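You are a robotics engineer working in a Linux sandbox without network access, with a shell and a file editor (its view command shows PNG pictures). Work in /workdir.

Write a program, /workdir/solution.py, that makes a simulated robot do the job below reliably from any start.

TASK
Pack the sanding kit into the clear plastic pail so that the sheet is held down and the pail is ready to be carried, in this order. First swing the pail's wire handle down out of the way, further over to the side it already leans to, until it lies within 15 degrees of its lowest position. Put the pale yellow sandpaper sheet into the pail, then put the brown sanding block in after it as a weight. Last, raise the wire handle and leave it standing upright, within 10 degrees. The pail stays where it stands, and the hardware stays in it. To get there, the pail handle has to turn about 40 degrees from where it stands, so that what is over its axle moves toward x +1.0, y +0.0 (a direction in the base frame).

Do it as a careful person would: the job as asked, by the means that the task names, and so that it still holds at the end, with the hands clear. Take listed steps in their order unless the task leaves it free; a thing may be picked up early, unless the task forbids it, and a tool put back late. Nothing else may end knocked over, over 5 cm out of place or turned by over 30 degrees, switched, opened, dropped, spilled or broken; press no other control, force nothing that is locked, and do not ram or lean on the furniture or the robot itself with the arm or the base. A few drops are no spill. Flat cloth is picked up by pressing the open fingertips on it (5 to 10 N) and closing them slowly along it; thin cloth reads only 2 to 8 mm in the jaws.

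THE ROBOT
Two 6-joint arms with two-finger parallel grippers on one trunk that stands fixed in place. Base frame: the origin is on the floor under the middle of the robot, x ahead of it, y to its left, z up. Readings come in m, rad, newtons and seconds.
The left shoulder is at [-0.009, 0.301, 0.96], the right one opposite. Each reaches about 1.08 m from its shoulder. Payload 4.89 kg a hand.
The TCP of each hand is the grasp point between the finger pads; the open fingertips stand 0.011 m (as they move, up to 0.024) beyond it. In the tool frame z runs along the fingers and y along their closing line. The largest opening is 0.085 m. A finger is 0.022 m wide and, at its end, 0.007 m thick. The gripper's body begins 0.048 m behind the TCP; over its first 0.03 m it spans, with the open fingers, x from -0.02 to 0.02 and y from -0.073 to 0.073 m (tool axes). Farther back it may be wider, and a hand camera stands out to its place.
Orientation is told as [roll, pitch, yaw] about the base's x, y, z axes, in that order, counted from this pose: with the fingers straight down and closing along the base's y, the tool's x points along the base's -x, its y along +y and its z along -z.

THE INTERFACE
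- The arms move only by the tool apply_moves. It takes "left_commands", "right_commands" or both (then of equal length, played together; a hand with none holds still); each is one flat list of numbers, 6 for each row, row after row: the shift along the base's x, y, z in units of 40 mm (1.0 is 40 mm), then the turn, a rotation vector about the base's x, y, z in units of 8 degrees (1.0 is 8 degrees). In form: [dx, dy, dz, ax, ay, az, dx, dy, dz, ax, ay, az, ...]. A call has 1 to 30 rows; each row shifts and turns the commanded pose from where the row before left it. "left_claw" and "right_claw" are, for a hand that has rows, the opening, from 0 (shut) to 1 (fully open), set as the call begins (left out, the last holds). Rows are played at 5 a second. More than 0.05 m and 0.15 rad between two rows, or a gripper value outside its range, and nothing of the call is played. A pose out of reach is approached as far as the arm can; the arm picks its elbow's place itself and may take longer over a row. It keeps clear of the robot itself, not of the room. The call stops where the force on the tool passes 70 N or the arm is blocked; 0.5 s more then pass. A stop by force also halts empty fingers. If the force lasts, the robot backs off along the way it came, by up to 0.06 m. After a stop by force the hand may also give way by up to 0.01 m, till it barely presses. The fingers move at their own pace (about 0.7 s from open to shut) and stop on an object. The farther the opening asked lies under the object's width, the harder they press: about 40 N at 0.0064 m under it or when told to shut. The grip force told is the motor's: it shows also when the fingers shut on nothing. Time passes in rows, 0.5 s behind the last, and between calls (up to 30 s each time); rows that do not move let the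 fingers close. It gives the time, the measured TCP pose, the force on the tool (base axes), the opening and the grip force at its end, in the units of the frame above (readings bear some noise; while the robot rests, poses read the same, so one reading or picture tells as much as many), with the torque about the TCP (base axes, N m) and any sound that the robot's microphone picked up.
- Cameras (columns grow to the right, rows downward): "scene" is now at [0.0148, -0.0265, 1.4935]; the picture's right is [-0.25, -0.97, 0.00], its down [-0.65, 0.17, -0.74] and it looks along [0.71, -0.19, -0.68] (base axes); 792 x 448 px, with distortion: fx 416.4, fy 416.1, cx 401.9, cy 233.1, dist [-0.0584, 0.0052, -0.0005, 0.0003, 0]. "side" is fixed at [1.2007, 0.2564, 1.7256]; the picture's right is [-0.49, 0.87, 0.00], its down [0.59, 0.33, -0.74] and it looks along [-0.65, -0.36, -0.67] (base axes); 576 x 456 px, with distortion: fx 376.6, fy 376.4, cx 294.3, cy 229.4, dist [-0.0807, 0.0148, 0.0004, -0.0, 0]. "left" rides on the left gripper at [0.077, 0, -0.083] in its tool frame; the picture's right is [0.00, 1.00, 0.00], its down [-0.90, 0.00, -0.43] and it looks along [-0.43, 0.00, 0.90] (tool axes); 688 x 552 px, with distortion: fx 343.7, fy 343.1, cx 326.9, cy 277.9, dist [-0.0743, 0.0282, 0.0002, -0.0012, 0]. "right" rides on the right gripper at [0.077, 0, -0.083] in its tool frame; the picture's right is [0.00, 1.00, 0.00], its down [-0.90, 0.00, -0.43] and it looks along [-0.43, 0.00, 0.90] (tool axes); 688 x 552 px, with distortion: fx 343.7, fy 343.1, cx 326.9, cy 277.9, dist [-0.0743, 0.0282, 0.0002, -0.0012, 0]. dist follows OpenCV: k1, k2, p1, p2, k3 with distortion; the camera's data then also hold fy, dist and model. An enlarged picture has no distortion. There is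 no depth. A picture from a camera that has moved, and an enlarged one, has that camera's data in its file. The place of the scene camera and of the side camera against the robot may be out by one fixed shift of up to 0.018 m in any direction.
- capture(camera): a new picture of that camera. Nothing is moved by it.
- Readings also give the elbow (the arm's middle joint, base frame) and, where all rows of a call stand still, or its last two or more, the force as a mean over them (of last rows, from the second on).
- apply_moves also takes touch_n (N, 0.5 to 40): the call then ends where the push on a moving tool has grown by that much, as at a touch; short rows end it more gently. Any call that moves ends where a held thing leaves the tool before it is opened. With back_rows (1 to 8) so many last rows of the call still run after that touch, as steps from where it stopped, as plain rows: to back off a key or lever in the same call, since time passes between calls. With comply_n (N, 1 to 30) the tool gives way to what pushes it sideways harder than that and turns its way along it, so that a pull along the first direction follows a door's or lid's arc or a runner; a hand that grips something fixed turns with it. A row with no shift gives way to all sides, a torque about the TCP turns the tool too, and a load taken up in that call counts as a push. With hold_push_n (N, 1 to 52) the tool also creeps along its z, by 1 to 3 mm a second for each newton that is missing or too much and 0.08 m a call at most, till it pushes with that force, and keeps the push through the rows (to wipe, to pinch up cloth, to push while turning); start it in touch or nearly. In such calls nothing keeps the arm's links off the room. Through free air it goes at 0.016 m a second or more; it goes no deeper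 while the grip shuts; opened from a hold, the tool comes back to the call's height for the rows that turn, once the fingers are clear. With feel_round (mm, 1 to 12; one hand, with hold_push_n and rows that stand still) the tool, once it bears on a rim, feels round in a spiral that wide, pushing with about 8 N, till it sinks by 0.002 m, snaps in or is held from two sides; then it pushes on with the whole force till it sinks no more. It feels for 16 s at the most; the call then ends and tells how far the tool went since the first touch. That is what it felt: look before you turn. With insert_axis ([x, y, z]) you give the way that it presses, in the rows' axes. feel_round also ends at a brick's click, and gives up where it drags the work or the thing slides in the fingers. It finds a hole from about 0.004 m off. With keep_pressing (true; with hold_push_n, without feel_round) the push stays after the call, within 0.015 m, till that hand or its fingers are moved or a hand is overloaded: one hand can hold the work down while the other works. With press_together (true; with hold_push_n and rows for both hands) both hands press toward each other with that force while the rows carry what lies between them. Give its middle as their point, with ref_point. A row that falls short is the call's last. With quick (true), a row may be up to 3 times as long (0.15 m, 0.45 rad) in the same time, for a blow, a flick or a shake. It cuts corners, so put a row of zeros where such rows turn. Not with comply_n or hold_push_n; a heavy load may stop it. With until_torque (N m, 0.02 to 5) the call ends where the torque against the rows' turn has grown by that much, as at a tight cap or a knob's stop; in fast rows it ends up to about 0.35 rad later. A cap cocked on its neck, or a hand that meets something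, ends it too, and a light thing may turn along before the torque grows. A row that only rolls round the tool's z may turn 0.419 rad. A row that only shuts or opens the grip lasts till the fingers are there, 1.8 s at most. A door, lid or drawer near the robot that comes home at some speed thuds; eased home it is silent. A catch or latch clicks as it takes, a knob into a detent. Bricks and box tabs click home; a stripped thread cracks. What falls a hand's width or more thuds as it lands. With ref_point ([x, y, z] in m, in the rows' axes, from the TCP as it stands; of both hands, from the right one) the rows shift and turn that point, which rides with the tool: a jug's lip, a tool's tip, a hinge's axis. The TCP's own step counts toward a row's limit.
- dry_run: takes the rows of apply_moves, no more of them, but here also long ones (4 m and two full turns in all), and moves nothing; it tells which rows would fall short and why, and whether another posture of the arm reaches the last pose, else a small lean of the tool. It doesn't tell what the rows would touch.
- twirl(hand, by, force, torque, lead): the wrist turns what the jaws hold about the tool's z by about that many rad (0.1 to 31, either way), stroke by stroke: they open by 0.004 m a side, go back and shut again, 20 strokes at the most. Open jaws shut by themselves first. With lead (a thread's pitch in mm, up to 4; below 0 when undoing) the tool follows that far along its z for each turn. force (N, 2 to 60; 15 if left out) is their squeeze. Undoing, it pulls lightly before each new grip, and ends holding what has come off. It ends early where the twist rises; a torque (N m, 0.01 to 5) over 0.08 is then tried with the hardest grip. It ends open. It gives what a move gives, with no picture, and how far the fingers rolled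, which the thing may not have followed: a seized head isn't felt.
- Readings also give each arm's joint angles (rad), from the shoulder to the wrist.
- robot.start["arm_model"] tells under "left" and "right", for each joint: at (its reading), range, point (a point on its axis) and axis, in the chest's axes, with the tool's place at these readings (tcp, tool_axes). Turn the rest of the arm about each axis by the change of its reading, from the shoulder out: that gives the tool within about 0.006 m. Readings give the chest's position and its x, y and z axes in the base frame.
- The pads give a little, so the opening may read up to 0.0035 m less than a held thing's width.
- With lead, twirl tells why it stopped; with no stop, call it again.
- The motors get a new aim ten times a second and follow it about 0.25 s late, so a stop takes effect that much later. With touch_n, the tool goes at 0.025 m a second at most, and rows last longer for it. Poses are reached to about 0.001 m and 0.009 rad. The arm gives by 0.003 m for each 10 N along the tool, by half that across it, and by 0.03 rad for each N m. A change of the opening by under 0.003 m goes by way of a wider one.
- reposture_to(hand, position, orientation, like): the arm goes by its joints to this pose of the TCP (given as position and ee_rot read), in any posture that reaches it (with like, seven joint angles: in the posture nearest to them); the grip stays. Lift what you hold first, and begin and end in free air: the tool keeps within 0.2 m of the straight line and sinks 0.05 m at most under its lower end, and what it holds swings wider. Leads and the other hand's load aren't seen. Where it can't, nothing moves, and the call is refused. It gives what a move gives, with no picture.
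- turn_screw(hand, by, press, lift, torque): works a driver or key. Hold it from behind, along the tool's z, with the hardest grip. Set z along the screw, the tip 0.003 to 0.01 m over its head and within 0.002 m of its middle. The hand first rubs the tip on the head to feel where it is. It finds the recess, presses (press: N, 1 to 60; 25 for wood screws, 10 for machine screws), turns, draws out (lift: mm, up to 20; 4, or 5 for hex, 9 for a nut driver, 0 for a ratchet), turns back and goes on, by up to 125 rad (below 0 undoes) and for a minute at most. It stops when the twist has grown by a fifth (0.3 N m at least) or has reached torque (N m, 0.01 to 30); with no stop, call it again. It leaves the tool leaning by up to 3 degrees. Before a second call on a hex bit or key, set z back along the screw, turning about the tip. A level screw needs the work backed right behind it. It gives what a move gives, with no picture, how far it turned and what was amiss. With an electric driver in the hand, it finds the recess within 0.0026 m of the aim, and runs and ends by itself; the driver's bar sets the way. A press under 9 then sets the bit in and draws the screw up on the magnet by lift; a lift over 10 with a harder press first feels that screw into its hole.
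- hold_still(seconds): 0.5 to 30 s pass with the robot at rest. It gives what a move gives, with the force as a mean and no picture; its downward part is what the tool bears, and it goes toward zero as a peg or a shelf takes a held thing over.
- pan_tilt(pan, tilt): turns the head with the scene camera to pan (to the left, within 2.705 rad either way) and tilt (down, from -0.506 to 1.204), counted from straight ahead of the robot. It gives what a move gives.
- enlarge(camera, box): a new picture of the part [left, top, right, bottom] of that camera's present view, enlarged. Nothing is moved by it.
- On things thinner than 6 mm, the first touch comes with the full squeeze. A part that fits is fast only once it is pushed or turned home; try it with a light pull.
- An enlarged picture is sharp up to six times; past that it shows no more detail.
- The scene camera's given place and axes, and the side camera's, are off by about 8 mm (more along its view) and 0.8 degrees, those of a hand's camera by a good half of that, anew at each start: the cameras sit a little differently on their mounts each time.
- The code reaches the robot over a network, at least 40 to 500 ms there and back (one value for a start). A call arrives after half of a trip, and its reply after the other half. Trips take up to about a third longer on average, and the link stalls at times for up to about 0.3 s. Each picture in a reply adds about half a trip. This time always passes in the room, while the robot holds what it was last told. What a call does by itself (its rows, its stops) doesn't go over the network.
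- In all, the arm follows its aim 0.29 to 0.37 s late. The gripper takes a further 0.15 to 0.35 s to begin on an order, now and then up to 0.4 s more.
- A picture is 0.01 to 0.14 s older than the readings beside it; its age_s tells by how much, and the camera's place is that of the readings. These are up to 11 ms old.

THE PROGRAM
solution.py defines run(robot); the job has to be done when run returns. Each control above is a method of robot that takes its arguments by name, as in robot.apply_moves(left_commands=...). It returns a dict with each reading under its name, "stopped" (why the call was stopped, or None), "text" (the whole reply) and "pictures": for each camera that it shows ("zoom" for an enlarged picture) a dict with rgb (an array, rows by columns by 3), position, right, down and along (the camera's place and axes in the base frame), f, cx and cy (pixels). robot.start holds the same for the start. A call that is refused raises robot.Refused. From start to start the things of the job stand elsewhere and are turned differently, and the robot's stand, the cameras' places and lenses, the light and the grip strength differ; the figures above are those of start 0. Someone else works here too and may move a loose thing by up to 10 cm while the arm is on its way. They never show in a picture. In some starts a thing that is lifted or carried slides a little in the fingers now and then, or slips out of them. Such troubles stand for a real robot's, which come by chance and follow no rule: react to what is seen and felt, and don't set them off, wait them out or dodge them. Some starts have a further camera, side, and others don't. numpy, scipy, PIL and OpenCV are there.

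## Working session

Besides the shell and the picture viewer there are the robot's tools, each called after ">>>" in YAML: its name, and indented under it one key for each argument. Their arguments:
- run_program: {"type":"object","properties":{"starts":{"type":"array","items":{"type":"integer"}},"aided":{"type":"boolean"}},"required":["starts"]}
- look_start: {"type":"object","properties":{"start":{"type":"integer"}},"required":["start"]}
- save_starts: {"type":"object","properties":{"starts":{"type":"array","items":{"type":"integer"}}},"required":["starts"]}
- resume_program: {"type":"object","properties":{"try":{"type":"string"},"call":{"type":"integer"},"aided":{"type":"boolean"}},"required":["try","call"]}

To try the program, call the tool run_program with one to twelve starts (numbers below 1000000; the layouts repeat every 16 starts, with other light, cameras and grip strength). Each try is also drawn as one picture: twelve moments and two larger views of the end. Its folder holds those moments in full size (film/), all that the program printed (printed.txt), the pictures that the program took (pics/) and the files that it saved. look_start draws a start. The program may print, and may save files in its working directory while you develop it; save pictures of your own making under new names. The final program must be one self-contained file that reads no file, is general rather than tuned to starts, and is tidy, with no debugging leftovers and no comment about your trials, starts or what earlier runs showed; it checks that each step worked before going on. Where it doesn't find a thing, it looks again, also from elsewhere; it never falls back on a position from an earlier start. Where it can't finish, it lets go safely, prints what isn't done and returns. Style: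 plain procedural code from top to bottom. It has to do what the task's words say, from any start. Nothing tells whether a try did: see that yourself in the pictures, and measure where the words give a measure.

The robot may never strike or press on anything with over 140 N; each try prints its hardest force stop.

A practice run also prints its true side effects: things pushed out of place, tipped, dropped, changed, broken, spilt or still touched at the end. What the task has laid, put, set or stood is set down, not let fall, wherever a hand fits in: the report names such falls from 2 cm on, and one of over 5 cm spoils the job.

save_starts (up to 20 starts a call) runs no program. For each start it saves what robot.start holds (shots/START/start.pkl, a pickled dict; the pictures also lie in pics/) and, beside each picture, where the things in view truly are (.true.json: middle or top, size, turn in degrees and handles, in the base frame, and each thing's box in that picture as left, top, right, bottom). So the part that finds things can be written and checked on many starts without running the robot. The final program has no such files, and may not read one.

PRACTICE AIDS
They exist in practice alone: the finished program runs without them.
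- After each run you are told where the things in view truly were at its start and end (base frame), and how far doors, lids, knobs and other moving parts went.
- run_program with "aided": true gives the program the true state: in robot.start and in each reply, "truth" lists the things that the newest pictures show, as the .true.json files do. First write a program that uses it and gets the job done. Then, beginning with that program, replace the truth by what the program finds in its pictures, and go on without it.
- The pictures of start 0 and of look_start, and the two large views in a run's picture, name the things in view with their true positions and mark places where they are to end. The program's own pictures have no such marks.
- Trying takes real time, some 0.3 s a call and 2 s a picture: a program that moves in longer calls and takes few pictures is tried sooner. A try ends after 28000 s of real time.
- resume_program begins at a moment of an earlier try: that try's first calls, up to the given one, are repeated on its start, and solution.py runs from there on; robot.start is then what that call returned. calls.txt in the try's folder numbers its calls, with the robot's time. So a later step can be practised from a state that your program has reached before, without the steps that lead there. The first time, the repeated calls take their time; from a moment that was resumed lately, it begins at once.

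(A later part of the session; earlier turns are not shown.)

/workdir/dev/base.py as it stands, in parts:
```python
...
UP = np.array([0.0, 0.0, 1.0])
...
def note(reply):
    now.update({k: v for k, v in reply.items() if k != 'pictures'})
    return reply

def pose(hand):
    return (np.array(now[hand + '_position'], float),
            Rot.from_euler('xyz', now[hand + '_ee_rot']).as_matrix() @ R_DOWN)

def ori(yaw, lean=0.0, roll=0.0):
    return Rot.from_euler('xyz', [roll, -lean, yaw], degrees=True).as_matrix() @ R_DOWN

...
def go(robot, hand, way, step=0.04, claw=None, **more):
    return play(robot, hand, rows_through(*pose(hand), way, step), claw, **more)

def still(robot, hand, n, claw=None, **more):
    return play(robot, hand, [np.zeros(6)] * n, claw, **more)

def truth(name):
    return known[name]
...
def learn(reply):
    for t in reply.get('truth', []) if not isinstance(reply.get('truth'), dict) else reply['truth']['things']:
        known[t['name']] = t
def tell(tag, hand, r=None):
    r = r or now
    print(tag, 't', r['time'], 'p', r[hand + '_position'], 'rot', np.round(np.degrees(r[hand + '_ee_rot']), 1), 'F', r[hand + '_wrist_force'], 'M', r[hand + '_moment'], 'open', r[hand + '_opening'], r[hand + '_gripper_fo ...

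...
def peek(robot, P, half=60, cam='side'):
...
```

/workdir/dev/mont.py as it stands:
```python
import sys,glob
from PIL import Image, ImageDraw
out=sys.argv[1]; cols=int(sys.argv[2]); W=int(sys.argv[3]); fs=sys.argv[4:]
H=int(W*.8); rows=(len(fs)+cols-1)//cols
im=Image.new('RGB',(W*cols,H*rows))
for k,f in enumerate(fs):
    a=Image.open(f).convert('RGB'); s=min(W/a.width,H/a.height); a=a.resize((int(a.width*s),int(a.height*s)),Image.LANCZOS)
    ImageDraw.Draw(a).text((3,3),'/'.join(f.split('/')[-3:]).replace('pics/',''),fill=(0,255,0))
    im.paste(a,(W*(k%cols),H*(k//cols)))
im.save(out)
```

View /workdir/m.png

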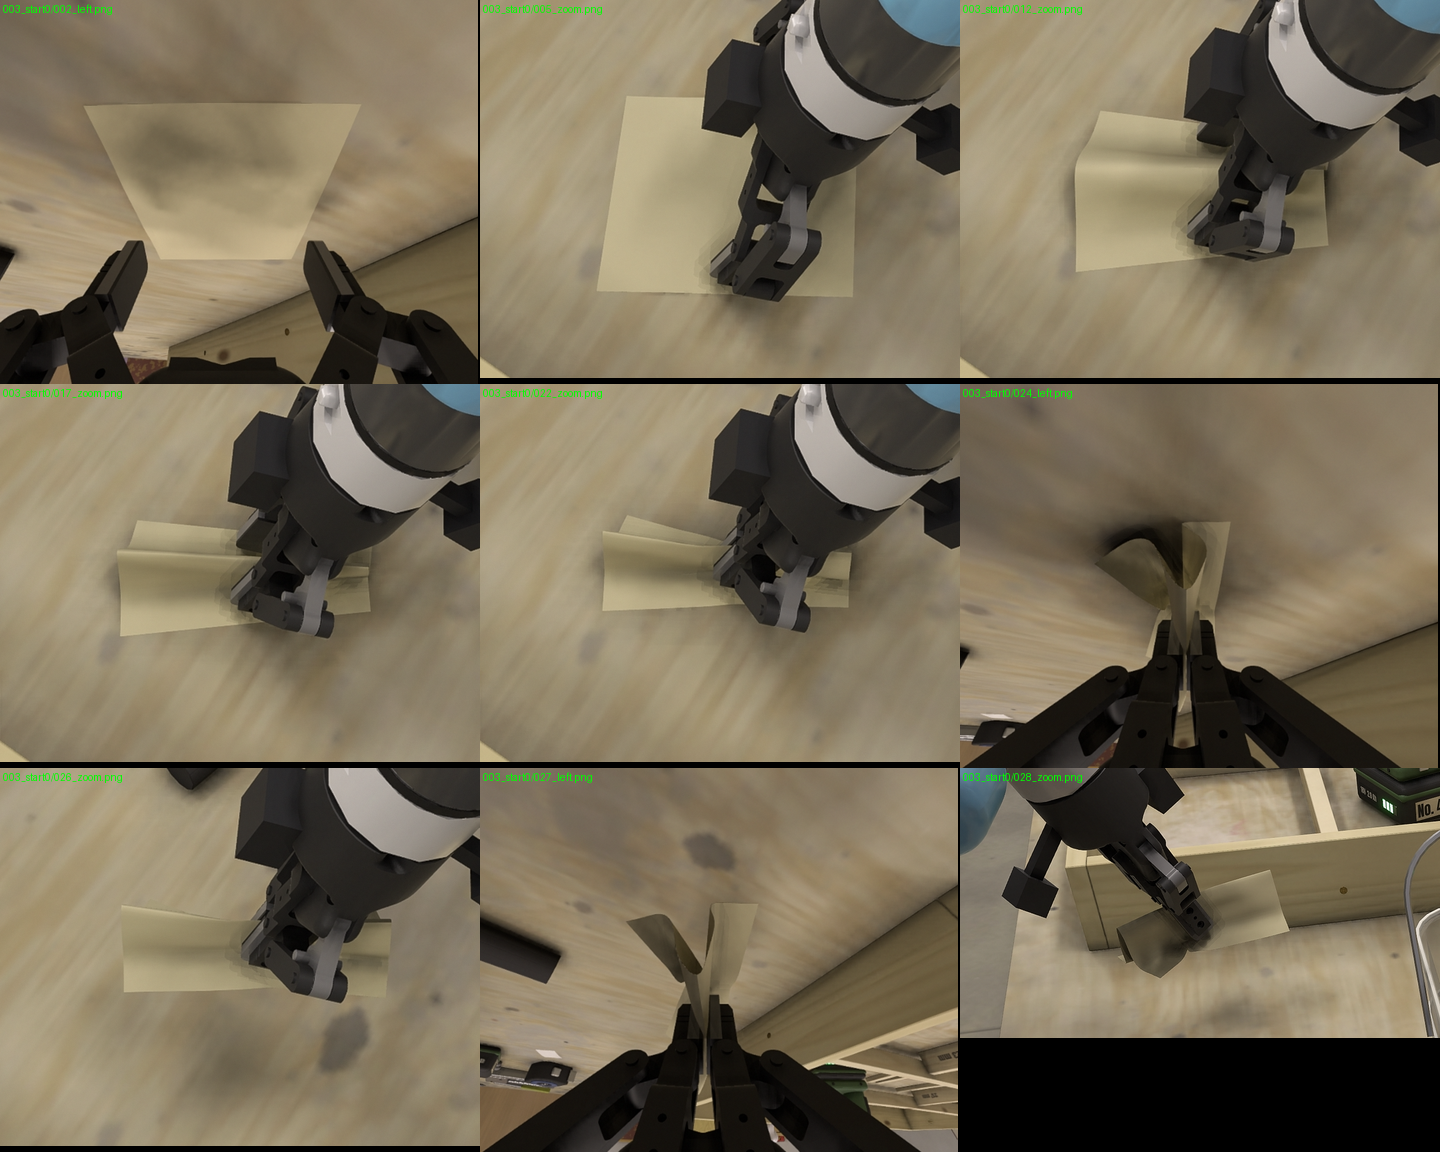

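```bash
cd /workdir; cat > dev/e3.py <<'E'

def hpose(piv, u, th, lam, side=1):
    th, lam = np.radians([th, lam])
    z = np.sin(lam) * u - np.cos(lam) * UP
    x = side * np.cross(UP, u)
    R = np.c_[x, np.cross(z, x), z]
    c = piv + 0.1257 * (np.sin(th) * u + np.cos(th) * UP)
    return c - z * 0.012, R

def run(robot):
    note(robot.start); learn(robot.start)
    h = truth('pail handle'); piv = np.array(h['pivot']); a = np.array(h['axis']); a /= np.linalg.norm(a); u = np.cross(a, UP)
    go(robot, 'left', [([0.42, 0.1, 1.36], ori(-73))], claw=0); tell('l', 'left')
    r = robot.pan_tilt(pan=0.3, tilt=0.05); note(r)
    robot.capture(camera='scene')
    go(robot, 'left', [([0.42, 0.1, 1.36], ori(17))], claw=0.8); tell('l', 'left')
    robot.capture(camera='scene')
    robot.pan_tilt(pan=-0.35, tilt=0.55)
    go(robot, 'left', [([0.45, 0.25, 1.33], ori(0))], claw=1)
    p, R = hpose(piv, u, 35, 25)
    go(robot, 'right', [(p - R[:, 2] * 0.07, R)], claw=0.5); tell('pre', 'right')
    robot.capture(camera='right')
    go(robot, 'right', [(p, R)], step=0.015); tell('at', 'right')
    still(robot, 'right', 4, claw=0.0); tell('grip', 'right')
    learn(robot.capture(camera='right')); print(truth('pail handle'), truth('clear pail'))
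    for th in (45, 55, 65, 75):
        go(robot, 'right', [hpose(piv, u, t, 60 - t) for t in np.linspace(th - 10, th, 4)[1:]] + [hpose(piv, u, th, 60 - th)] * 3); tell(th, 'right')
    peek(robot, pose('right')[0]);  print(truth('pail handle'), truth('clear pail'))
    robot.capture(camera='right')
    still(robot, 'right', 4, claw=0.3); tell('open', 'right')
    p, R = pose('right')
    go(robot, 'right', [(p - R[:, 2] * 0.05, R)], step=0.015); tell('off', 'right')
    learn(robot.capture(camera='right')); print(truth('pail handle'), truth('clear pail'))
    go(robot, 'right', [(p, R)], step=0.015); tell('at', 'right')
    still(robot, 'right', 4, claw=0.12); tell('grip', 'right')
    for th in (60, 45, 30, 15, 0):
        go(robot, 'right', [hpose(piv, u, t, 60 - t) for t in np.linspace(th + 15, th, 5)[1:]] + [hpose(piv, u, th, 60 - th)] * 3); tell(th, 'right')
    peek(robot, pose('right')[0]);  print(truth('pail handle'), truth('clear pail'))
    still(robot, 'right', 4, claw=0.4); tell('open', 'right')
    p, R = pose('right')
    go(robot, 'right', [(p - R[:, 2] * 0.07, R)], step=0.015); tell('off', 'right')
    robot.hold_still(seconds=3)
    learn(robot.capture(camera='right')); print(truth('pail handle'), truth('clear pail'))
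E
cat dev/base.py dev/e3.py > solution.py
```

```text
(no output)
```

>>> run_program:
  starts: [0]
  aided: true

```text
start 0: the program ran to its end; ended at 68 s after 33 calls; force stops 0; side effects: none; picture: runs/004_start0/film.png
truly, at the start (base frame, m): pail handle middle [0.642, -0.247, 1.203], turned to 35.0 degrees (shut -80.0, open 80.0); sandpaper sheet middle [0.94, 0.02, 0.9]; clear pail middle [0.57, -0.245, 1.012], turned 88.0 degrees; sanding block middle [0.635, 0.11, 0.915], turned 176.0 degrees
truly, at the end (base frame, m): pail handle middle [0.646, -0.247, 1.122], turned to 80.0 degrees (shut -80.0, open 80.0); sandpaper sheet middle [0.94, 0.02, 0.9]; clear pail middle [0.522, -0.243, 1.012], turned 88.0 degrees; sanding block middle [0.635, 0.11, 0.915], turned 176.0 degrees; angle bracket middle [0.489, -0.302, 0.934], turned 110.0 degrees; coach bolt middle [0.468, -0.201, 0.916], turned 82.0 degrees; coach bolt middle [0.578, -0.283, 0.915], turned 100.0 degrees; hinge middle [0.551, -0.18, 0.907], turned 100.0 degrees; two-faced mallet middle [0.656, -0.085, 0.921], turned 166.0 degrees; number 3 battery pack middle [0.57, -0.445, 0.925], turned -170.0 degrees
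truly, parts that move: pail handle turns from -80 (shut) to 80 (open) degrees: 35 at the start, 35 to 80 on the way, 80 at the end; tape measure lock slides from 0 (shut) to 10 (open) mm: 0 at the start, 0 to 0 on the way, 0 at the end; tape measure hook slides from 0 (shut) to 1000 (open) mm: -0 at the start, -0 to -0 on the way, -0 at the end
 {'name': 'clear pail', 'centre': [0.534, -0.243, 1.012], 'size': [0.245, 0.21, 0.225], 'yaw': 88.0, 'tilt': 0, 'foot_top_z': [0.9, 1.125]}
open t 37.6 p [0.6949, -0.2487, 1.1449] rot [-14.8   0.2 -91.7] F [0.7, -1.0, 0.3] M [0.02, -0.05, -0.02] open 0.0259 0.0 stop None
off t 39.5 p [0.7075, -0.2498, 1.1925] rot [-14.8   0.2 -91.7] F [0.5, -0.1, 0.5] M [-0.02, -0.01, 0.03] open 0.0259 0.0 stop None
{'name': 'pail handle', 'centre': [0.646, -0.247, 1.122], 'moves': 'turns', 'axis': [0.03, 1.0, 0.0], 'pivot': [0.522, -0.243, 1.1], 'now': 80.0, 'shut_open': [-80.0, 80.0]} {'name': 'clear pail', 'centre': [0.522, -0.243, 1.012], 'size': [0.245, 0.21, 0.225], 'yaw': 88.0, 'tilt': 0, 'foot_top_z': [0.9, 1.125]}
at t 42.2 p [0.695, -0.2476, 1.1454] rot [-14.9   0.2 -91.7] F [0.2, 0.3, -0.7] M [-0.02, 0.0, 0.0] open 0.0259 0.1 stop None
grip t 44.6 p [0.6951, -0.2476, 1.1454] rot [-14.8   0.2 -91.7] F [-0.3, 0.5, 0.0] M [-0.03, -0.01, 0.01] open 0.0104 0.0 stop None
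60 t 47.2 p [0.6787, -0.2487, 1.1753] rot [ -0.1  -0.4 -91.7] F [0.2, 0.0, 0.2] M [0.02, 0.0, 0.01] open 0.0104 0.0 stop None
45 t 49.9 p [0.6563, -0.2476, 1.1999] rot [ 14.9   0.1 -91.7] F [1.0, 1.0, 0.3] M [0.0, -0.03, 0.04] open 0.0104 0.1 stop None
30 t 52.6 p [0.6258, -0.2464, 1.2196] rot [ 30.    0.3 -91.7] F [-0.2, 0.5, -0.4] M [0.0, 0.02, 0.02] open 0.0104 0.1 stop None
15 t 55.2 p [0.5941, -0.2461, 1.2296] rot [ 45.2  -0.2 -91.7] F [0.3, -0.3, -0.8] M [-0.05, 0.02, 0.02] open 0.0104 0.1 stop None
0 t 57.8 p [0.5602, -0.2445, 1.2314] rot [ 59.7  -0.1 -91.6] F [0.5, 0.0, -0.2] M [0.0, -0.01, 0.01] open 0.0104 0.1 stop None
{'name': 'pail handle', 'centre': [0.646, -0.247, 1.122], 'moves': 'turns', 'axis': [0.03, 1.0, 0.0], 'pivot': [0.522, -0.243, 1.1], 'now': 80.0, 'shut_open': [-80.0, 80.0]} {'name': 'clear pail', 'centre': [0.522, -0.243, 1.012], 'size': [0.245, 0.21, 0.225], 'yaw': 88.0, 'tilt': 0, 'foot_top_z': [0.9, 1.125]}
open t 60.9 p [0.5603, -0.2445, 1.2314] rot [ 59.7  -0.1 -91.6] F [-0.5, 0.0, 0.2] M [0.0, -0.01, -0.02] open 0.0339 0.2 stop None
off t 63.1 p [0.4989, -0.2424, 1.2676] rot [ 59.7  -0.2 -91.6] F [0.2, -0.1, -0.1] M [-0.01, -0.01, 0.0] open 0.0339 0.0 stop None
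{'name': 'pail handle', 'centre': [0.646, -0.247, 1.122], 'moves': 'turns', 'axis': [0.03, 1.0, 0.0], 'pivot': [0.522, -0.243, 1.1], 'now': 80.0, 'shut_open': [-80.0, 80.0]} {'name': 'clear pail', 'centre': [0.522, -0.243, 1.012], 'size': [0.245, 0.21, 0.225], 'yaw': 88.0, 'tilt': 0, 'foot_top_z': [0.9, 1.125]}
```

```bash
cd /workdir; d=$(ls -d runs/* | tail -1); cut -c1-170 $d/printed.txt | head -14; python3 dev/mont.py m.png 3 520 $(ls $d/pics/*.png | grep -v 000_)
```

```text
l t 3.0 p [0.4201, 0.0998, 1.3605] rot [ -0.4   0.  -73.1] F [-0.4, 0.5, 0.4] M [0.01, 0.03, 0.01] open 0.0 32.0 stop None
l t 9.5 p [0.4194, 0.1002, 1.3604] rot [ 0.2 -0.1 17. ] F [-0.1, 0.1, 0.0] M [-0.02, -0.01, -0.01] open 0.0681 0.0 stop None
pre t 18.0 p [0.607, -0.2462, 1.2764] rot [ 25.    0.  -91.6] F [-0.2, -0.6, 0.1] M [-0.02, 0.03, 0.01] open 0.0426 0.0 stop None
at t 20.9 p [0.6378, -0.248, 1.2152] rot [ 25.2   0.  -91.8] F [3.6, -1.3, 2.8] M [0.01, -0.11, -0.08] open 0.0427 1.8 stop None
grip t 23.5 p [0.6369, -0.2477, 1.2141] rot [ 25.    0.1 -91.8] F [0.1, -0.5, -0.4] M [0.0, 0.03, -0.02] open 0.0 21.1 stop None
{'name': 'pail handle', 'centre': [0.659, -0.247, 1.122], 'moves': 'turns', 'axis': [0.03, 1.0, 0.0], 'pivot': [0.535, -0.243, 1.1], 'now': 80.0, 'shut_open': [-80.0, 80.
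45 t 26.6 p [0.6555, -0.2478, 1.2005] rot [ 15.1   0.  -91.8] F [-0.3, 0.3, 0.5] M [-0.01, -0.03, 0.04] open 0.0 21.3 stop None
55 t 29.0 p [0.6718, -0.2484, 1.1842] rot [  4.9  -0.2 -91.8] F [0.0, -0.9, 0.2] M [-0.05, -0.01, -0.01] open 0.0 20.9 stop None
65 t 31.4 p [0.6852, -0.248, 1.1651] rot [ -5.1   0.2 -91.7] F [-0.6, 0.2, -0.3] M [-0.03, 0.0, 0.01] open 0.0 21.4 stop None
75 t 33.9 p [0.695, -0.2487, 1.1449] rot [-14.8   0.2 -91.7] F [1.9, -0.9, 1.4] M [-0.02, -0.01, 0.06] open 0.0 21.1 stop None
{'name': 'pail handle', 'centre': [0.658, -0.247, 1.122], 'moves': 'turns', 'axis': [0.03, 1.0, 0.0], 'pivot': [0.534, -0.243, 1.1], 'now': 80.0, 'shut_open': [-80.0, 80.
open t 37.6 p [0.6949, -0.2487, 1.1449] rot [-14.8   0.2 -91.7] F [0.7, -1.0, 0.3] M [0.02, -0.05, -0.02] open 0.0259 0.0 stop None
off t 39.5 p [0.7075, -0.2498, 1.1925] rot [-14.8   0.2 -91.7] F [0.5, -0.1, 0.5] M [-0.02, -0.01, 0.03] open 0.0259 0.0 stop None
{'name': 'pail handle', 'centre': [0.646, -0.247, 1.122], 'moves': 'turns', 'axis': [0.03, 1.0, 0.0], 'pivot': [0.522, -0.243, 1.1], 'now': 80.0, 'shut_open': [-80.0, 80.
```

View /workdir/m.png

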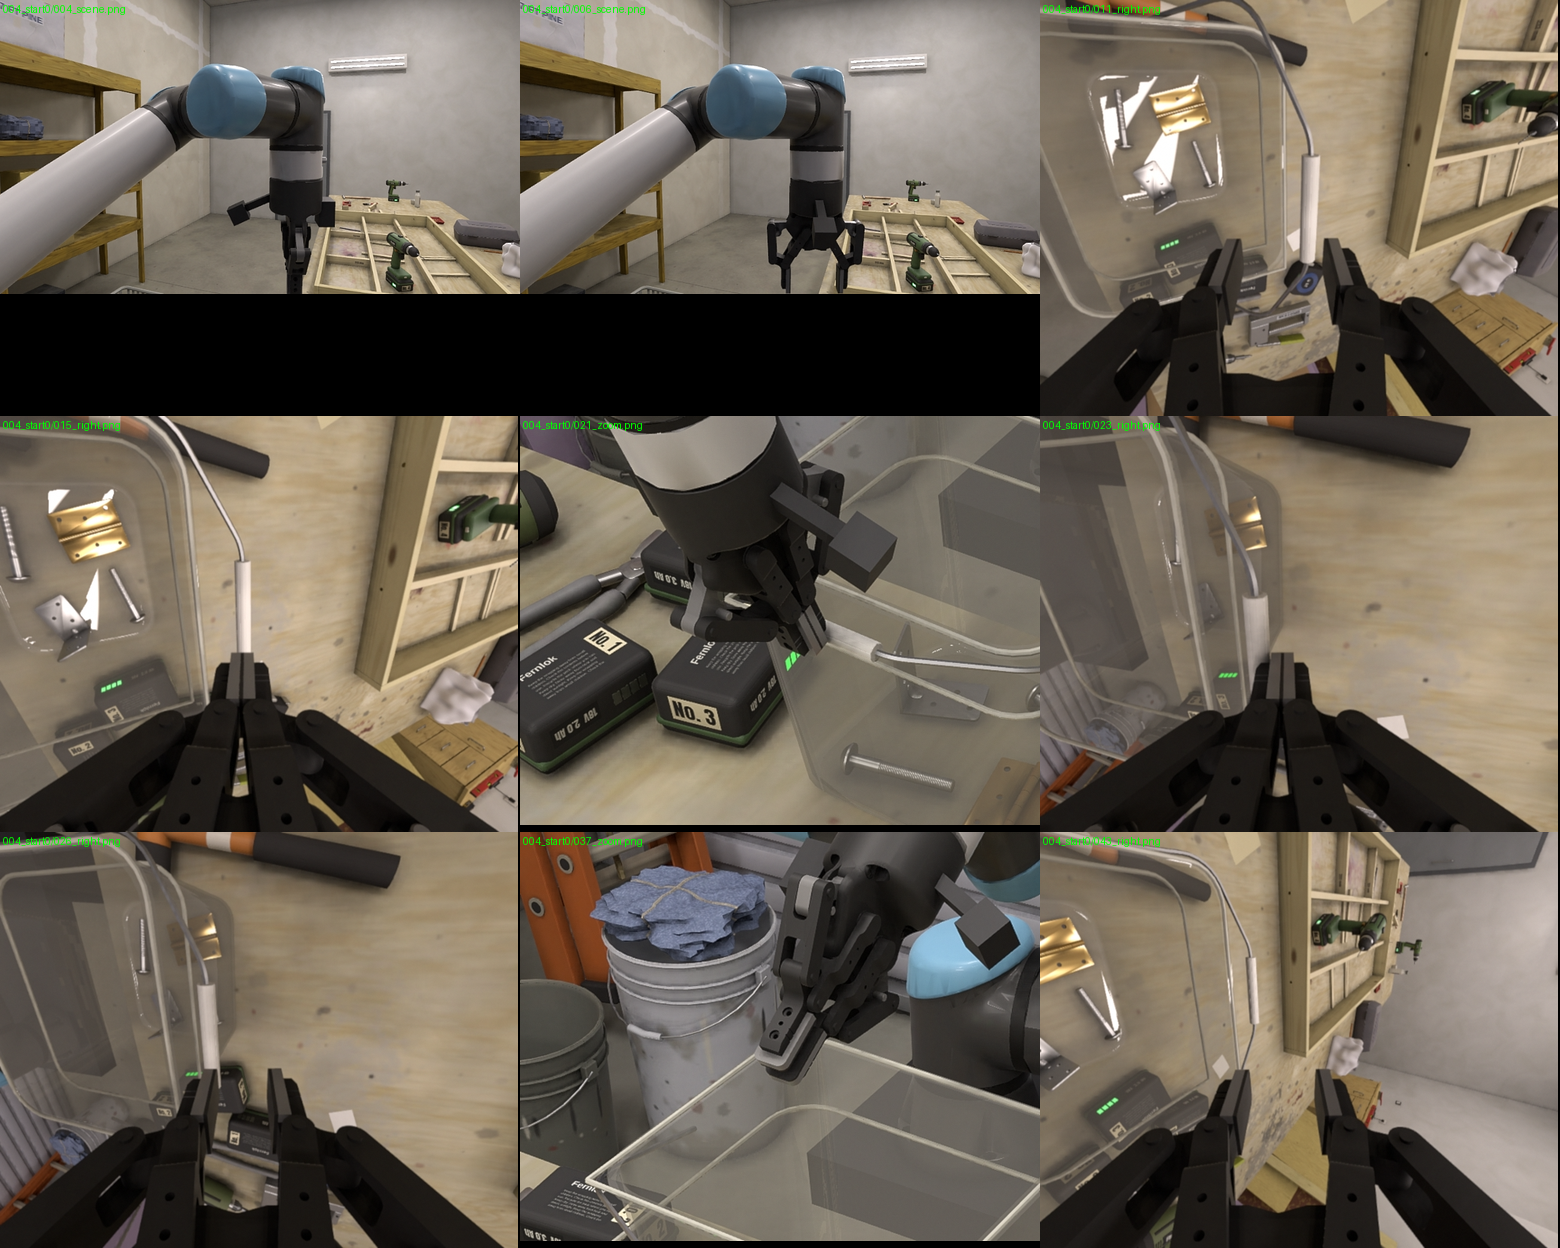

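```bash
cd /workdir; cat > dev/vis.py <<'E'
import json, numpy as np, cv2
from PIL import Image
def load(f):
    f=f.replace('.png','')
    p=json.load(open(f+'.json')); p={k:(np.array(v,float) if isinstance(v,list) else v) for k,v in p.items()}
    p['rgb']=np.array(Image.open(f+'.png').convert('RGB')); return p
def project(pic, P):
    d = np.atleast_2d(P) - pic['position']
    z = d @ pic['along']; x = d @ pic['right'] / z; y = d @ pic['down'] / z
    k = pic.get('dist', np.zeros(5)); r2 = x * x + y * y
    g = 1 + k[0] * r2 + k[1] * r2 * r2
    return np.c_[pic['cx'] + pic['f'] * (x * g + 2 * k[2] * x * y + k[3] * (r2 + 2 * x * x)),
                 pic['cy'] + pic.get('fy', pic['f']) * (y * g + k[2] * (r2 + 2 * y * y) + 2 * k[3] * x * y)]
def rays(pic,uv):
    K=np.array([[pic['f'],0,pic['cx']],[0,pic.get('fy',pic['f']),pic['cy']],[0,0,1.]])
    n=cv2.undistortPoints(np.array(uv,float).reshape(-1,1,2),K,np.array(pic.get('dist',np.zeros(5)),float)).reshape(-1,2)
    d=n[:,:1]*pic['right']+n[:,1:]*pic['down']+pic['along']
    return d/np.linalg.norm(d,axis=1,keepdims=True)
def onz(pic,uv,z):
    d=rays(pic,uv); return pic['position']+d*((z-pic['position'][2])/d[:,2])[:,None]
def tri(obs):
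    A=np.zeros((3,3)); b=np.zeros(3)
    for p,uv in obs:
        d=rays(p,[uv])[0]; M=np.eye(3)-np.outer(d,d); A+=M; b+=M@p['position']
    X=np.linalg.solve(A,b)
    return X,[np.round(project(p,X)[0]-uv,1) for p,uv in obs]
E
python3 - <<'E'
import sys; sys.path.insert(0,'dev')
from vis import *
np.set_printoptions(precision=4,suppress=True)
a=load('runs/002_start0/pics/005_right'); b=load('runs/002_start0/pics/001_zoom'); c=load('runs/002_start0/pics/015_left'); d=load('runs/004_start0/pics/011_right'); e=load('runs/002_start0/pics/000_right')
print(b.keys())
print(tri([(a,(385,439)),(b,(315,49)),(d,(358,206)),(e,(431,474))]))
print(tri([(a,(255,436)),(b,(400,42)),(d,(355,348)),(e,(367,474))]))
print(tri([(a,(467,277)),(b,(237,222)),(c,(300,351))]))
print(tri([(a,(175,290)),(b,(502,190)),(c,(306,388))]))
print('rim',onz(a,[(330,143),(175,250),(483,250),(330,395)],1.123))
print('floor',onz(a,[(330,188),(253,250),(400,250),(330,310)],0.903))
for z in (1.07,1.075,1.08): print('rib',onz(a,[(330,160),(204,250),(452,250),(330,365)],z))
E
python3 - <<'E'
from PIL import Image
a=Image.open('/workdir/runs/004_start0/pics/004_scene.png').crop((300,90,560,448)).resize((780,1074),Image.LANCZOS)
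b=Image.open('/workdir/runs/004_start0/pics/006_scene.png').crop((300,90,560,448)).resize((780,1074),Image.LANCZOS)
m=Image.new('RGB',(1560,1074)); m.paste(a,(0,0)); m.paste(b,(780,0)); m.save('/workdir/m.png')
E
```

```text
dict_keys(['position', 'right', 'down', 'along', 'f', 'cx', 'cy', 'age_s', 'rgb'])
(array([ 0.6481, -0.2062,  1.2245]), [array([7.6, 4.9]), array([8.4, 9.4]), array([ 1. , -0.3]), array([2.8, 5.4])])
(array([ 0.6456, -0.2836,  1.225 ]), [array([4.3, 5. ]), array([4.4, 8.5]), array([-2. ,  3.5]), array([2.2, 5.5])])
(array([ 0.5769, -0.1124,  1.1054]), [array([8.1, 6.8]), array([7.8, 3.3]), array([-3.2, -1. ])])
(array([ 0.5756, -0.3744,  1.1063]), [array([ 3.8, -7.5]), array([ 2.6, -3. ]), array([ 3.8, -0.1])])
rim [[ 0.4622 -0.2419  1.123 ]
 [ 0.5451 -0.3682  1.123 ]
 [ 0.5449 -0.1158  1.123 ]
 [ 0.6736 -0.2414  1.123 ]]
floor [[ 0.4798 -0.2389  0.903 ]
 [ 0.5676 -0.3505  0.903 ]
 [ 0.5675 -0.1368  0.903 ]
 [ 0.6579 -0.2385  0.903 ]]
rib [[ 0.4669 -0.2412  1.07  ]
 [ 0.5506 -0.363   1.07  ]
 [ 0.5504 -0.1221  1.07  ]
 [ 0.6694 -0.2407  1.07  ]]
rib [[ 0.4677 -0.2412  1.075 ]
 [ 0.5501 -0.3612  1.075 ]
 [ 0.5499 -0.124   1.075 ]
 [ 0.6671 -0.2408  1.075 ]]
rib [[ 0.4684 -0.2413  1.08  ]
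 [ 0.5496 -0.3595  1.08  ]
 [ 0.5494 -0.1259  1.08  ]
 [ 0.6648 -0.2408  1.08  ]]
```

View /workdir/m.png

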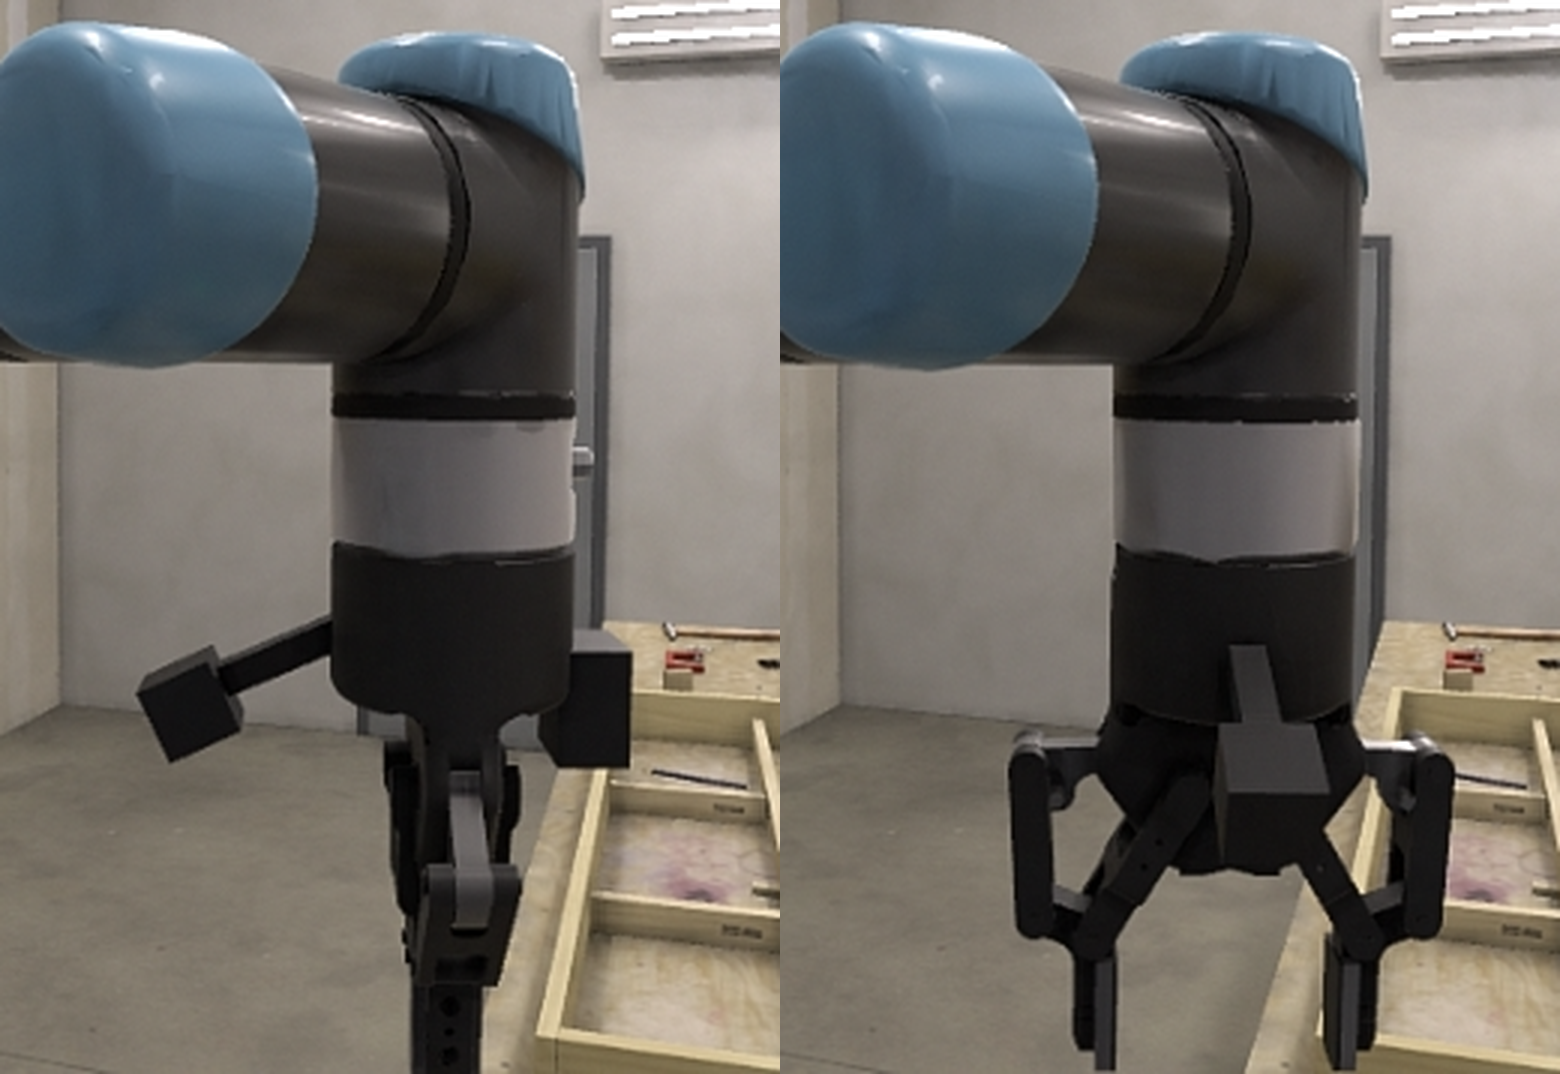

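```bash
cd /workdir; cat > dev/e4.py <<'E'
import pickle
def hpose(piv, u, th, lam, side=1):
    th, lam = np.radians([th, lam])
    z = np.sin(lam) * u - np.cos(lam) * UP
    x = side * np.cross(UP, u)
    R = np.c_[x, np.cross(z, x), z]
    c = piv + 0.15 * (np.sin(th) * u + np.cos(th) * UP)
    return c - z * 0.010, R

def short(tag):
    print('   ', tag, truth('pail handle')['now'], truth('clear pail')['centre'], truth('clear pail')['yaw'], truth('clear pail')['tilt'])

def run(robot):
    note(robot.start); learn(robot.start)
    h = truth('pail handle'); piv = np.array(h['pivot']); a = np.array(h['axis']); a /= np.linalg.norm(a); u = np.cross(a, UP)
    c = piv * [1, 1, 0]
    go(robot, 'left', [([0.5, 0.3, 1.33], ori(0))])
    for off, yaw, lean in [((-.05, 0, 1.36), 0, -10), ((-.02, .07, 1.33), -80, -10), ((0.0, -.08, 1.33), 80, -10), ((-.1, -.1, 1.3), 35, 0), ((0.03, -.13, 1.3), 120, 0), ((-.13, 0, 1.25), 0, 10)]:
        go(robot, 'right', [(c + off, ori(yaw, lean))] * 3, step=0.045); tell('v', 'right')
        robot.capture(camera='right')
    for off, yaw, lean in [((.62, .2, 1.25), 0, -10), ((.62, .25, 1.2), -80, 0), ((.75, .1, 1.15), 40, 0), ((.6, .2, 1.2), 70, -10), ((.5, .3, 1.3), 0, 0)]:
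        go(robot, 'left', [(np.array(off), ori(yaw, lean))] * 3, step=0.045); tell('v', 'left')
        robot.capture(camera='left')
    p, R = hpose(piv, u, 35, 20)
    go(robot, 'right', [(c + (-.1, 0, 1.33), ori(-45, 0)), (p - R[:, 2] * 0.07, R)], claw=0.6); tell('pre', 'right')
    robot.capture(camera='right')
    go(robot, 'right', [(p, R)], step=0.015); tell('at', 'right')
    learn(robot.capture(camera='right')); short('at')
    for cl in (0.25, 0.17, 0.13, 0.09):
        still(robot, 'right', 4, claw=cl); tell('grip', 'right')
    learn(robot.capture(camera='right')); short('grip')
    for th in (45, 55, 65, 75):
        go(robot, 'right', [hpose(piv, u, t, 55 - t) for t in np.linspace(th - 10, th, 4)[1:]] + [hpose(piv, u, th, 55 - th)] * 3); tell(th, 'right')
    peek(robot, pose('right')[0]);  short('down')
    still(robot, 'right', 4, claw=0.4); tell('open', 'right')
    p, R = pose('right')
    go(robot, 'right', [(p - R[:, 2] * 0.04, R)], step=0.015); tell('off', 'right')
    learn(robot.capture(camera='right')); short('off')
    th0 = truth('pail handle')['now']
    go(robot, 'right', [hpose(piv, u, th0, -20)], step=0.015); tell('at', 'right')
    still(robot, 'right', 4, claw=0.09); tell('grip', 'right')
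    for th in (60, 45, 30, 15, 0):
        go(robot, 'right', [hpose(piv, u, t, 55 - t) for t in np.linspace(th + 15, th, 5)[1:]] + [hpose(piv, u, th, 55 - th)] * 3); tell(th, 'right')
    peek(robot, pose('right')[0]);  short('up')
    still(robot, 'right', 4, claw=0.4); tell('open', 'right')
    p, R = pose('right')
    go(robot, 'right', [(p - R[:, 2] * 0.07, R)], step=0.015); tell('off', 'right')
    robot.hold_still(seconds=3)
    learn(robot.capture(camera='right')); short('end')
E
cat dev/base.py dev/e4.py > solution.py
```

```text
(no output)
```

>>> run_program:
  starts: [0]
  aided: true

```text
start 0: the program ran to its end; ended at 112 s after 52 calls; force stops 0; side effects: none; picture: runs/005_start0/film.png
truly, at the start (base frame, m): pail handle middle [0.642, -0.247, 1.203], turned to 35.0 degrees (shut -80.0, open 80.0); sandpaper sheet middle [0.94, 0.02, 0.9]; clear pail middle [0.57, -0.245, 1.012], turned 88.0 degrees; sanding block middle [0.635, 0.11, 0.915], turned 176.0 degrees
truly, at the end (base frame, m): pail handle middle [0.576, -0.243, 1.226], turned to 0.0 degrees (shut -80.0, open 80.0); sandpaper sheet middle [0.94, 0.02, 0.9]; clear pail middle [0.575, -0.243, 1.012], turned 88.0 degrees; sanding block middle [0.635, 0.11, 0.915], turned 176.0 degrees; coach bolt middle [0.522, -0.202, 0.916], turned 82.0 degrees; angle bracket middle [0.544, -0.302, 0.934], turned 110.0 degrees; coach bolt middle [0.624, -0.285, 0.916], turned 100.0 degrees; hinge middle [0.605, -0.181, 0.907], turned 100.0 degrees; two-faced mallet middle [0.656, -0.085, 0.921], turned 166.0 degrees; number 3 battery pack middle [0.57, -0.445, 0.925], turned -170.0 degrees
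truly, parts that move: pail handle turns from -80 (shut) to 80 (open) degrees: 35 at the start, -1.4 to 80 on the way, 0 at the end; tape measure lock slides from 0 (shut) to 10 (open) mm: 0 at the start, 0 to 0 on the way, 0 at the end; tape measure hook slides from 0 (shut) to 1000 (open) mm: -0 at the start, -0 to -0 on the way, -0 at the end
[-0.4, 0.4, -0.5] M [0.01, 0.0, -0.01] open 0.0146 0.0 stop None
grip t 66.9 p [0.6523, -0.2475, 1.2325] rot [ 20.   -0.1 -91.8] F [0.5, 0.6, 0.2] M [0.04, 0.0, -0.03] open 0.012 1.1 stop None
grip t 69.2 p [0.6524, -0.2475, 1.2325] rot [ 20.   -0.1 -91.8] F [0.4, 0.7, 0.0] M [-0.03, -0.08, -0.05] open 0.012 20.3 stop None
    grip 37.4 [0.571, -0.245, 1.012] 88.0 0
45 t 72.3 p [0.6745, -0.2478, 1.2157] rot [ 10.3  -0.1 -91.7] F [2.5, -0.1, 2.5] M [-0.02, 0.0, -0.03] open 0.012 20.6 stop None
55 t 74.7 p [0.6926, -0.2488, 1.1959] rot [ -0.1   0.1 -91.8] F [-0.5, -0.1, 0.3] M [0.0, 0.07, -0.02] open 0.012 20.1 stop None
65 t 77.1 p [0.7079, -0.2493, 1.1734] rot [ -9.9   0.1 -91.6] F [0.5, -0.6, -0.4] M [0.06, 0.01, -0.06] open 0.012 20.1 stop None
75 t 79.5 p [0.7184, -0.249, 1.1483] rot [-20.   -0.1 -91.5] F [0.5, -0.5, 0.6] M [0.01, 0.06, 0.01] open 0.012 19.9 stop None
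    down 77.6 [0.571, -0.245, 1.012] 88.0 0
open t 82.5 p [0.7183, -0.249, 1.1483] rot [-20.   -0.1 -91.5] F [-0.2, -1.1, 0.0] M [0.03, 0.02, 0.03] open 0.0343 0.1 stop None
off t 84.3 p [0.7282, -0.2491, 1.1759] rot [-19.8  -0.1 -91.5] F [0.9, 0.4, -0.3] M [-0.04, -0.02, -0.03] open 0.0336 0.1 stop None
    off 80.0 [0.571, -0.245, 1.012] 88.0 0
at t 86.8 p [0.7199, -0.2502, 1.1343] rot [-20.1  -0.2 -91.5] F [1.7, 0.0, 0.1] M [0.02, 0.02, 0.0] open 0.0336 0.0 stop None
grip t 89.4 p [0.7194, -0.2495, 1.1352] rot [-19.9  -0.2 -91.3] F [-1.5, -2.0, 0.2] M [-0.06, -0.08, 0.12] open 0.0114 18.8 stop None
60 t 92.1 p [0.7018, -0.2492, 1.1848] rot [ -5.1   0.3 -92. ] F [1.4, -0.8, -0.1] M [-0.01, -0.07, 0.06] open 0.0114 18.8 stop None
45 t 94.6 p [0.6738, -0.2478, 1.2159] rot [  9.9  -0.1 -91.7] F [-0.2, 0.0, -0.4] M [-0.02, -0.02, 0.05] open 0.0114 19.2 stop None
30 t 97.2 p [0.6405, -0.2478, 1.2392] rot [ 25.1   0.3 -91.7] F [0.6, -0.5, -1.3] M [-0.03, -0.05, -0.04] open 0.0114 19.5 stop None
15 t 99.8 p [0.6031, -0.2453, 1.2513] rot [ 40.   -0.2 -91.6] F [-0.3, -1.2, -2.5] M [0.0, -0.02, -0.02] open 0.0114 19.5 stop None
0 t 102.3 p [0.5616, -0.2454, 1.2556] rot [ 54.8   0.3 -91.9] F [-1.0, -0.2, -5.5] M [0.04, 0.12, -0.01] open 0.0114 19.4 stop None
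    up -1.4 [0.576, -0.244, 1.016] 88.0 0
open t 105.5 p [0.5616, -0.2456, 1.2565] rot [ 54.8   0.3 -91.9] F [-0.4, -0.4, 0.9] M [-0.01, 0.0, 0.0] open 0.0335 0.0 stop None
off t 107.6 p [0.5045, -0.2437, 1.2973] rot [ 54.8   0.3 -91.9] F [0.1, -0.2, 0.2] M [0.06, -0.01, 0.01] open 0.0335 0.1 stop None
    end 0.0 [0.575, -0.243, 1.012] 88.0 0
```

```bash
cd /workdir; d=$(ls -d runs/* | tail -1); cut -c1-170 $d/printed.txt | head -20; python3 dev/mont.py m.png 4 400 $(ls $d/pics/*.png | grep -v 000_)
```

```text
v t 5.0 p [0.5206, -0.2447, 1.3595] rot [-0.2 10.   0. ] F [-0.1, 0.5, 0.1] M [0.0, 0.01, -0.02] open 0.0851 0.0 stop None
v t 9.5 p [0.5491, -0.1753, 1.3302] rot [  0.3   9.8 -80. ] F [0.3, 0.2, -0.3] M [0.0, -0.01, 0.01] open 0.0851 0.0 stop None
v t 16.2 p [0.5691, -0.3252, 1.3308] rot [-0.4 10.2 79.8] F [0.1, 0.1, -0.2] M [-0.01, 0.02, -0.01] open 0.0851 0.0 stop None
v t 19.9 p [0.4699, -0.3446, 1.2986] rot [ 0.2 -0.2 35.1] F [-0.2, -0.5, 0.4] M [0.02, -0.01, 0.05] open 0.0851 0.1 stop None
v t 24.6 p [0.5993, -0.3744, 1.3008] rot [ -0.2   0.  120. ] F [0.1, -0.5, -0.4] M [0.0, 0.03, -0.02] open 0.0851 0.1 stop None
v t 30.4 p [0.4395, -0.2452, 1.2494] rot [ 0.4 -9.7 -0.2] F [0.5, -0.4, 0.6] M [0.04, 0.02, 0.01] open 0.0851 0.0 stop None
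v t 33.6 p [0.6189, 0.1993, 1.2494] rot [0.2 9.8 0.1] F [-0.1, 0.0, 0.0] M [0.02, 0.02, -0.05] open 0.0852 0.0 stop None
v t 38.1 p [0.6207, 0.2498, 1.2004] rot [ -0.2   0.3 -80.1] F [0.5, 0.5, -0.8] M [0.01, -0.01, 0.01] open 0.0852 0.0 stop None
v t 43.7 p [0.7499, 0.1005, 1.1496] rot [-0.1  0.  40. ] F [1.1, 0.1, 0.6] M [-0.01, 0.0, 0.01] open 0.0852 0.1 stop None
v t 47.2 p [0.5996, 0.2011, 1.1989] rot [ 0.   9.9 69.9] F [-0.9, -1.2, 0.6] M [0.02, -0.03, 0.02] open 0.0852 0.0 stop None
v t 51.6 p [0.4994, 0.2996, 1.3009] rot [0.1 0.1 0.2] F [0.8, 0.7, 0.2] M [0.0, 0.0, 0.02] open 0.0852 0.1 stop None
pre t 56.3 p [0.6291, -0.248, 1.2976] rot [ 19.5   0.  -91.8] F [0.2, -0.8, -0.4] M [0.01, 0.01, 0.06] open 0.0511 0.0 stop None
at t 59.2 p [0.6524, -0.2475, 1.2324] rot [ 20.   -0.1 -91.7] F [-0.9, 0.5, -0.1] M [-0.04, -0.01, -0.05] open 0.0511 0.0 stop None
    at 35.0 [0.57, -0.245, 1.012] 88.0 0
grip t 62.5 p [0.6523, -0.2475, 1.2326] rot [ 20.1  -0.1 -91.7] F [0.5, -0.6, -0.5] M [0.03, -0.01, -0.01] open 0.0211 0.1 stop None
grip t 65.0 p [0.6523, -0.2475, 1.2326] rot [ 20.1  -0.1 -91.7] F [-0.4, 0.4, -0.5] M [0.01, 0.0, -0.01] open 0.0146 0.0 stop None
grip t 66.9 p [0.6523, -0.2475, 1.2325] rot [ 20.   -0.1 -91.8] F [0.5, 0.6, 0.2] M [0.04, 0.0, -0.03] open 0.012 1.1 stop None
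grip t 69.2 p [0.6524, -0.2475, 1.2325] rot [ 20.   -0.1 -91.8] F [0.4, 0.7, 0.0] M [-0.03, -0.08, -0.05] open 0.012 20.3 stop None
    grip 37.4 [0.571, -0.245, 1.012] 88.0 0
45 t 72.3 p [0.6745, -0.2478, 1.2157] rot [ 10.3  -0.1 -91.7] F [2.5, -0.1, 2.5] M [-0.02, 0.0, -0.03] open 0.012 20.6 stop None
```

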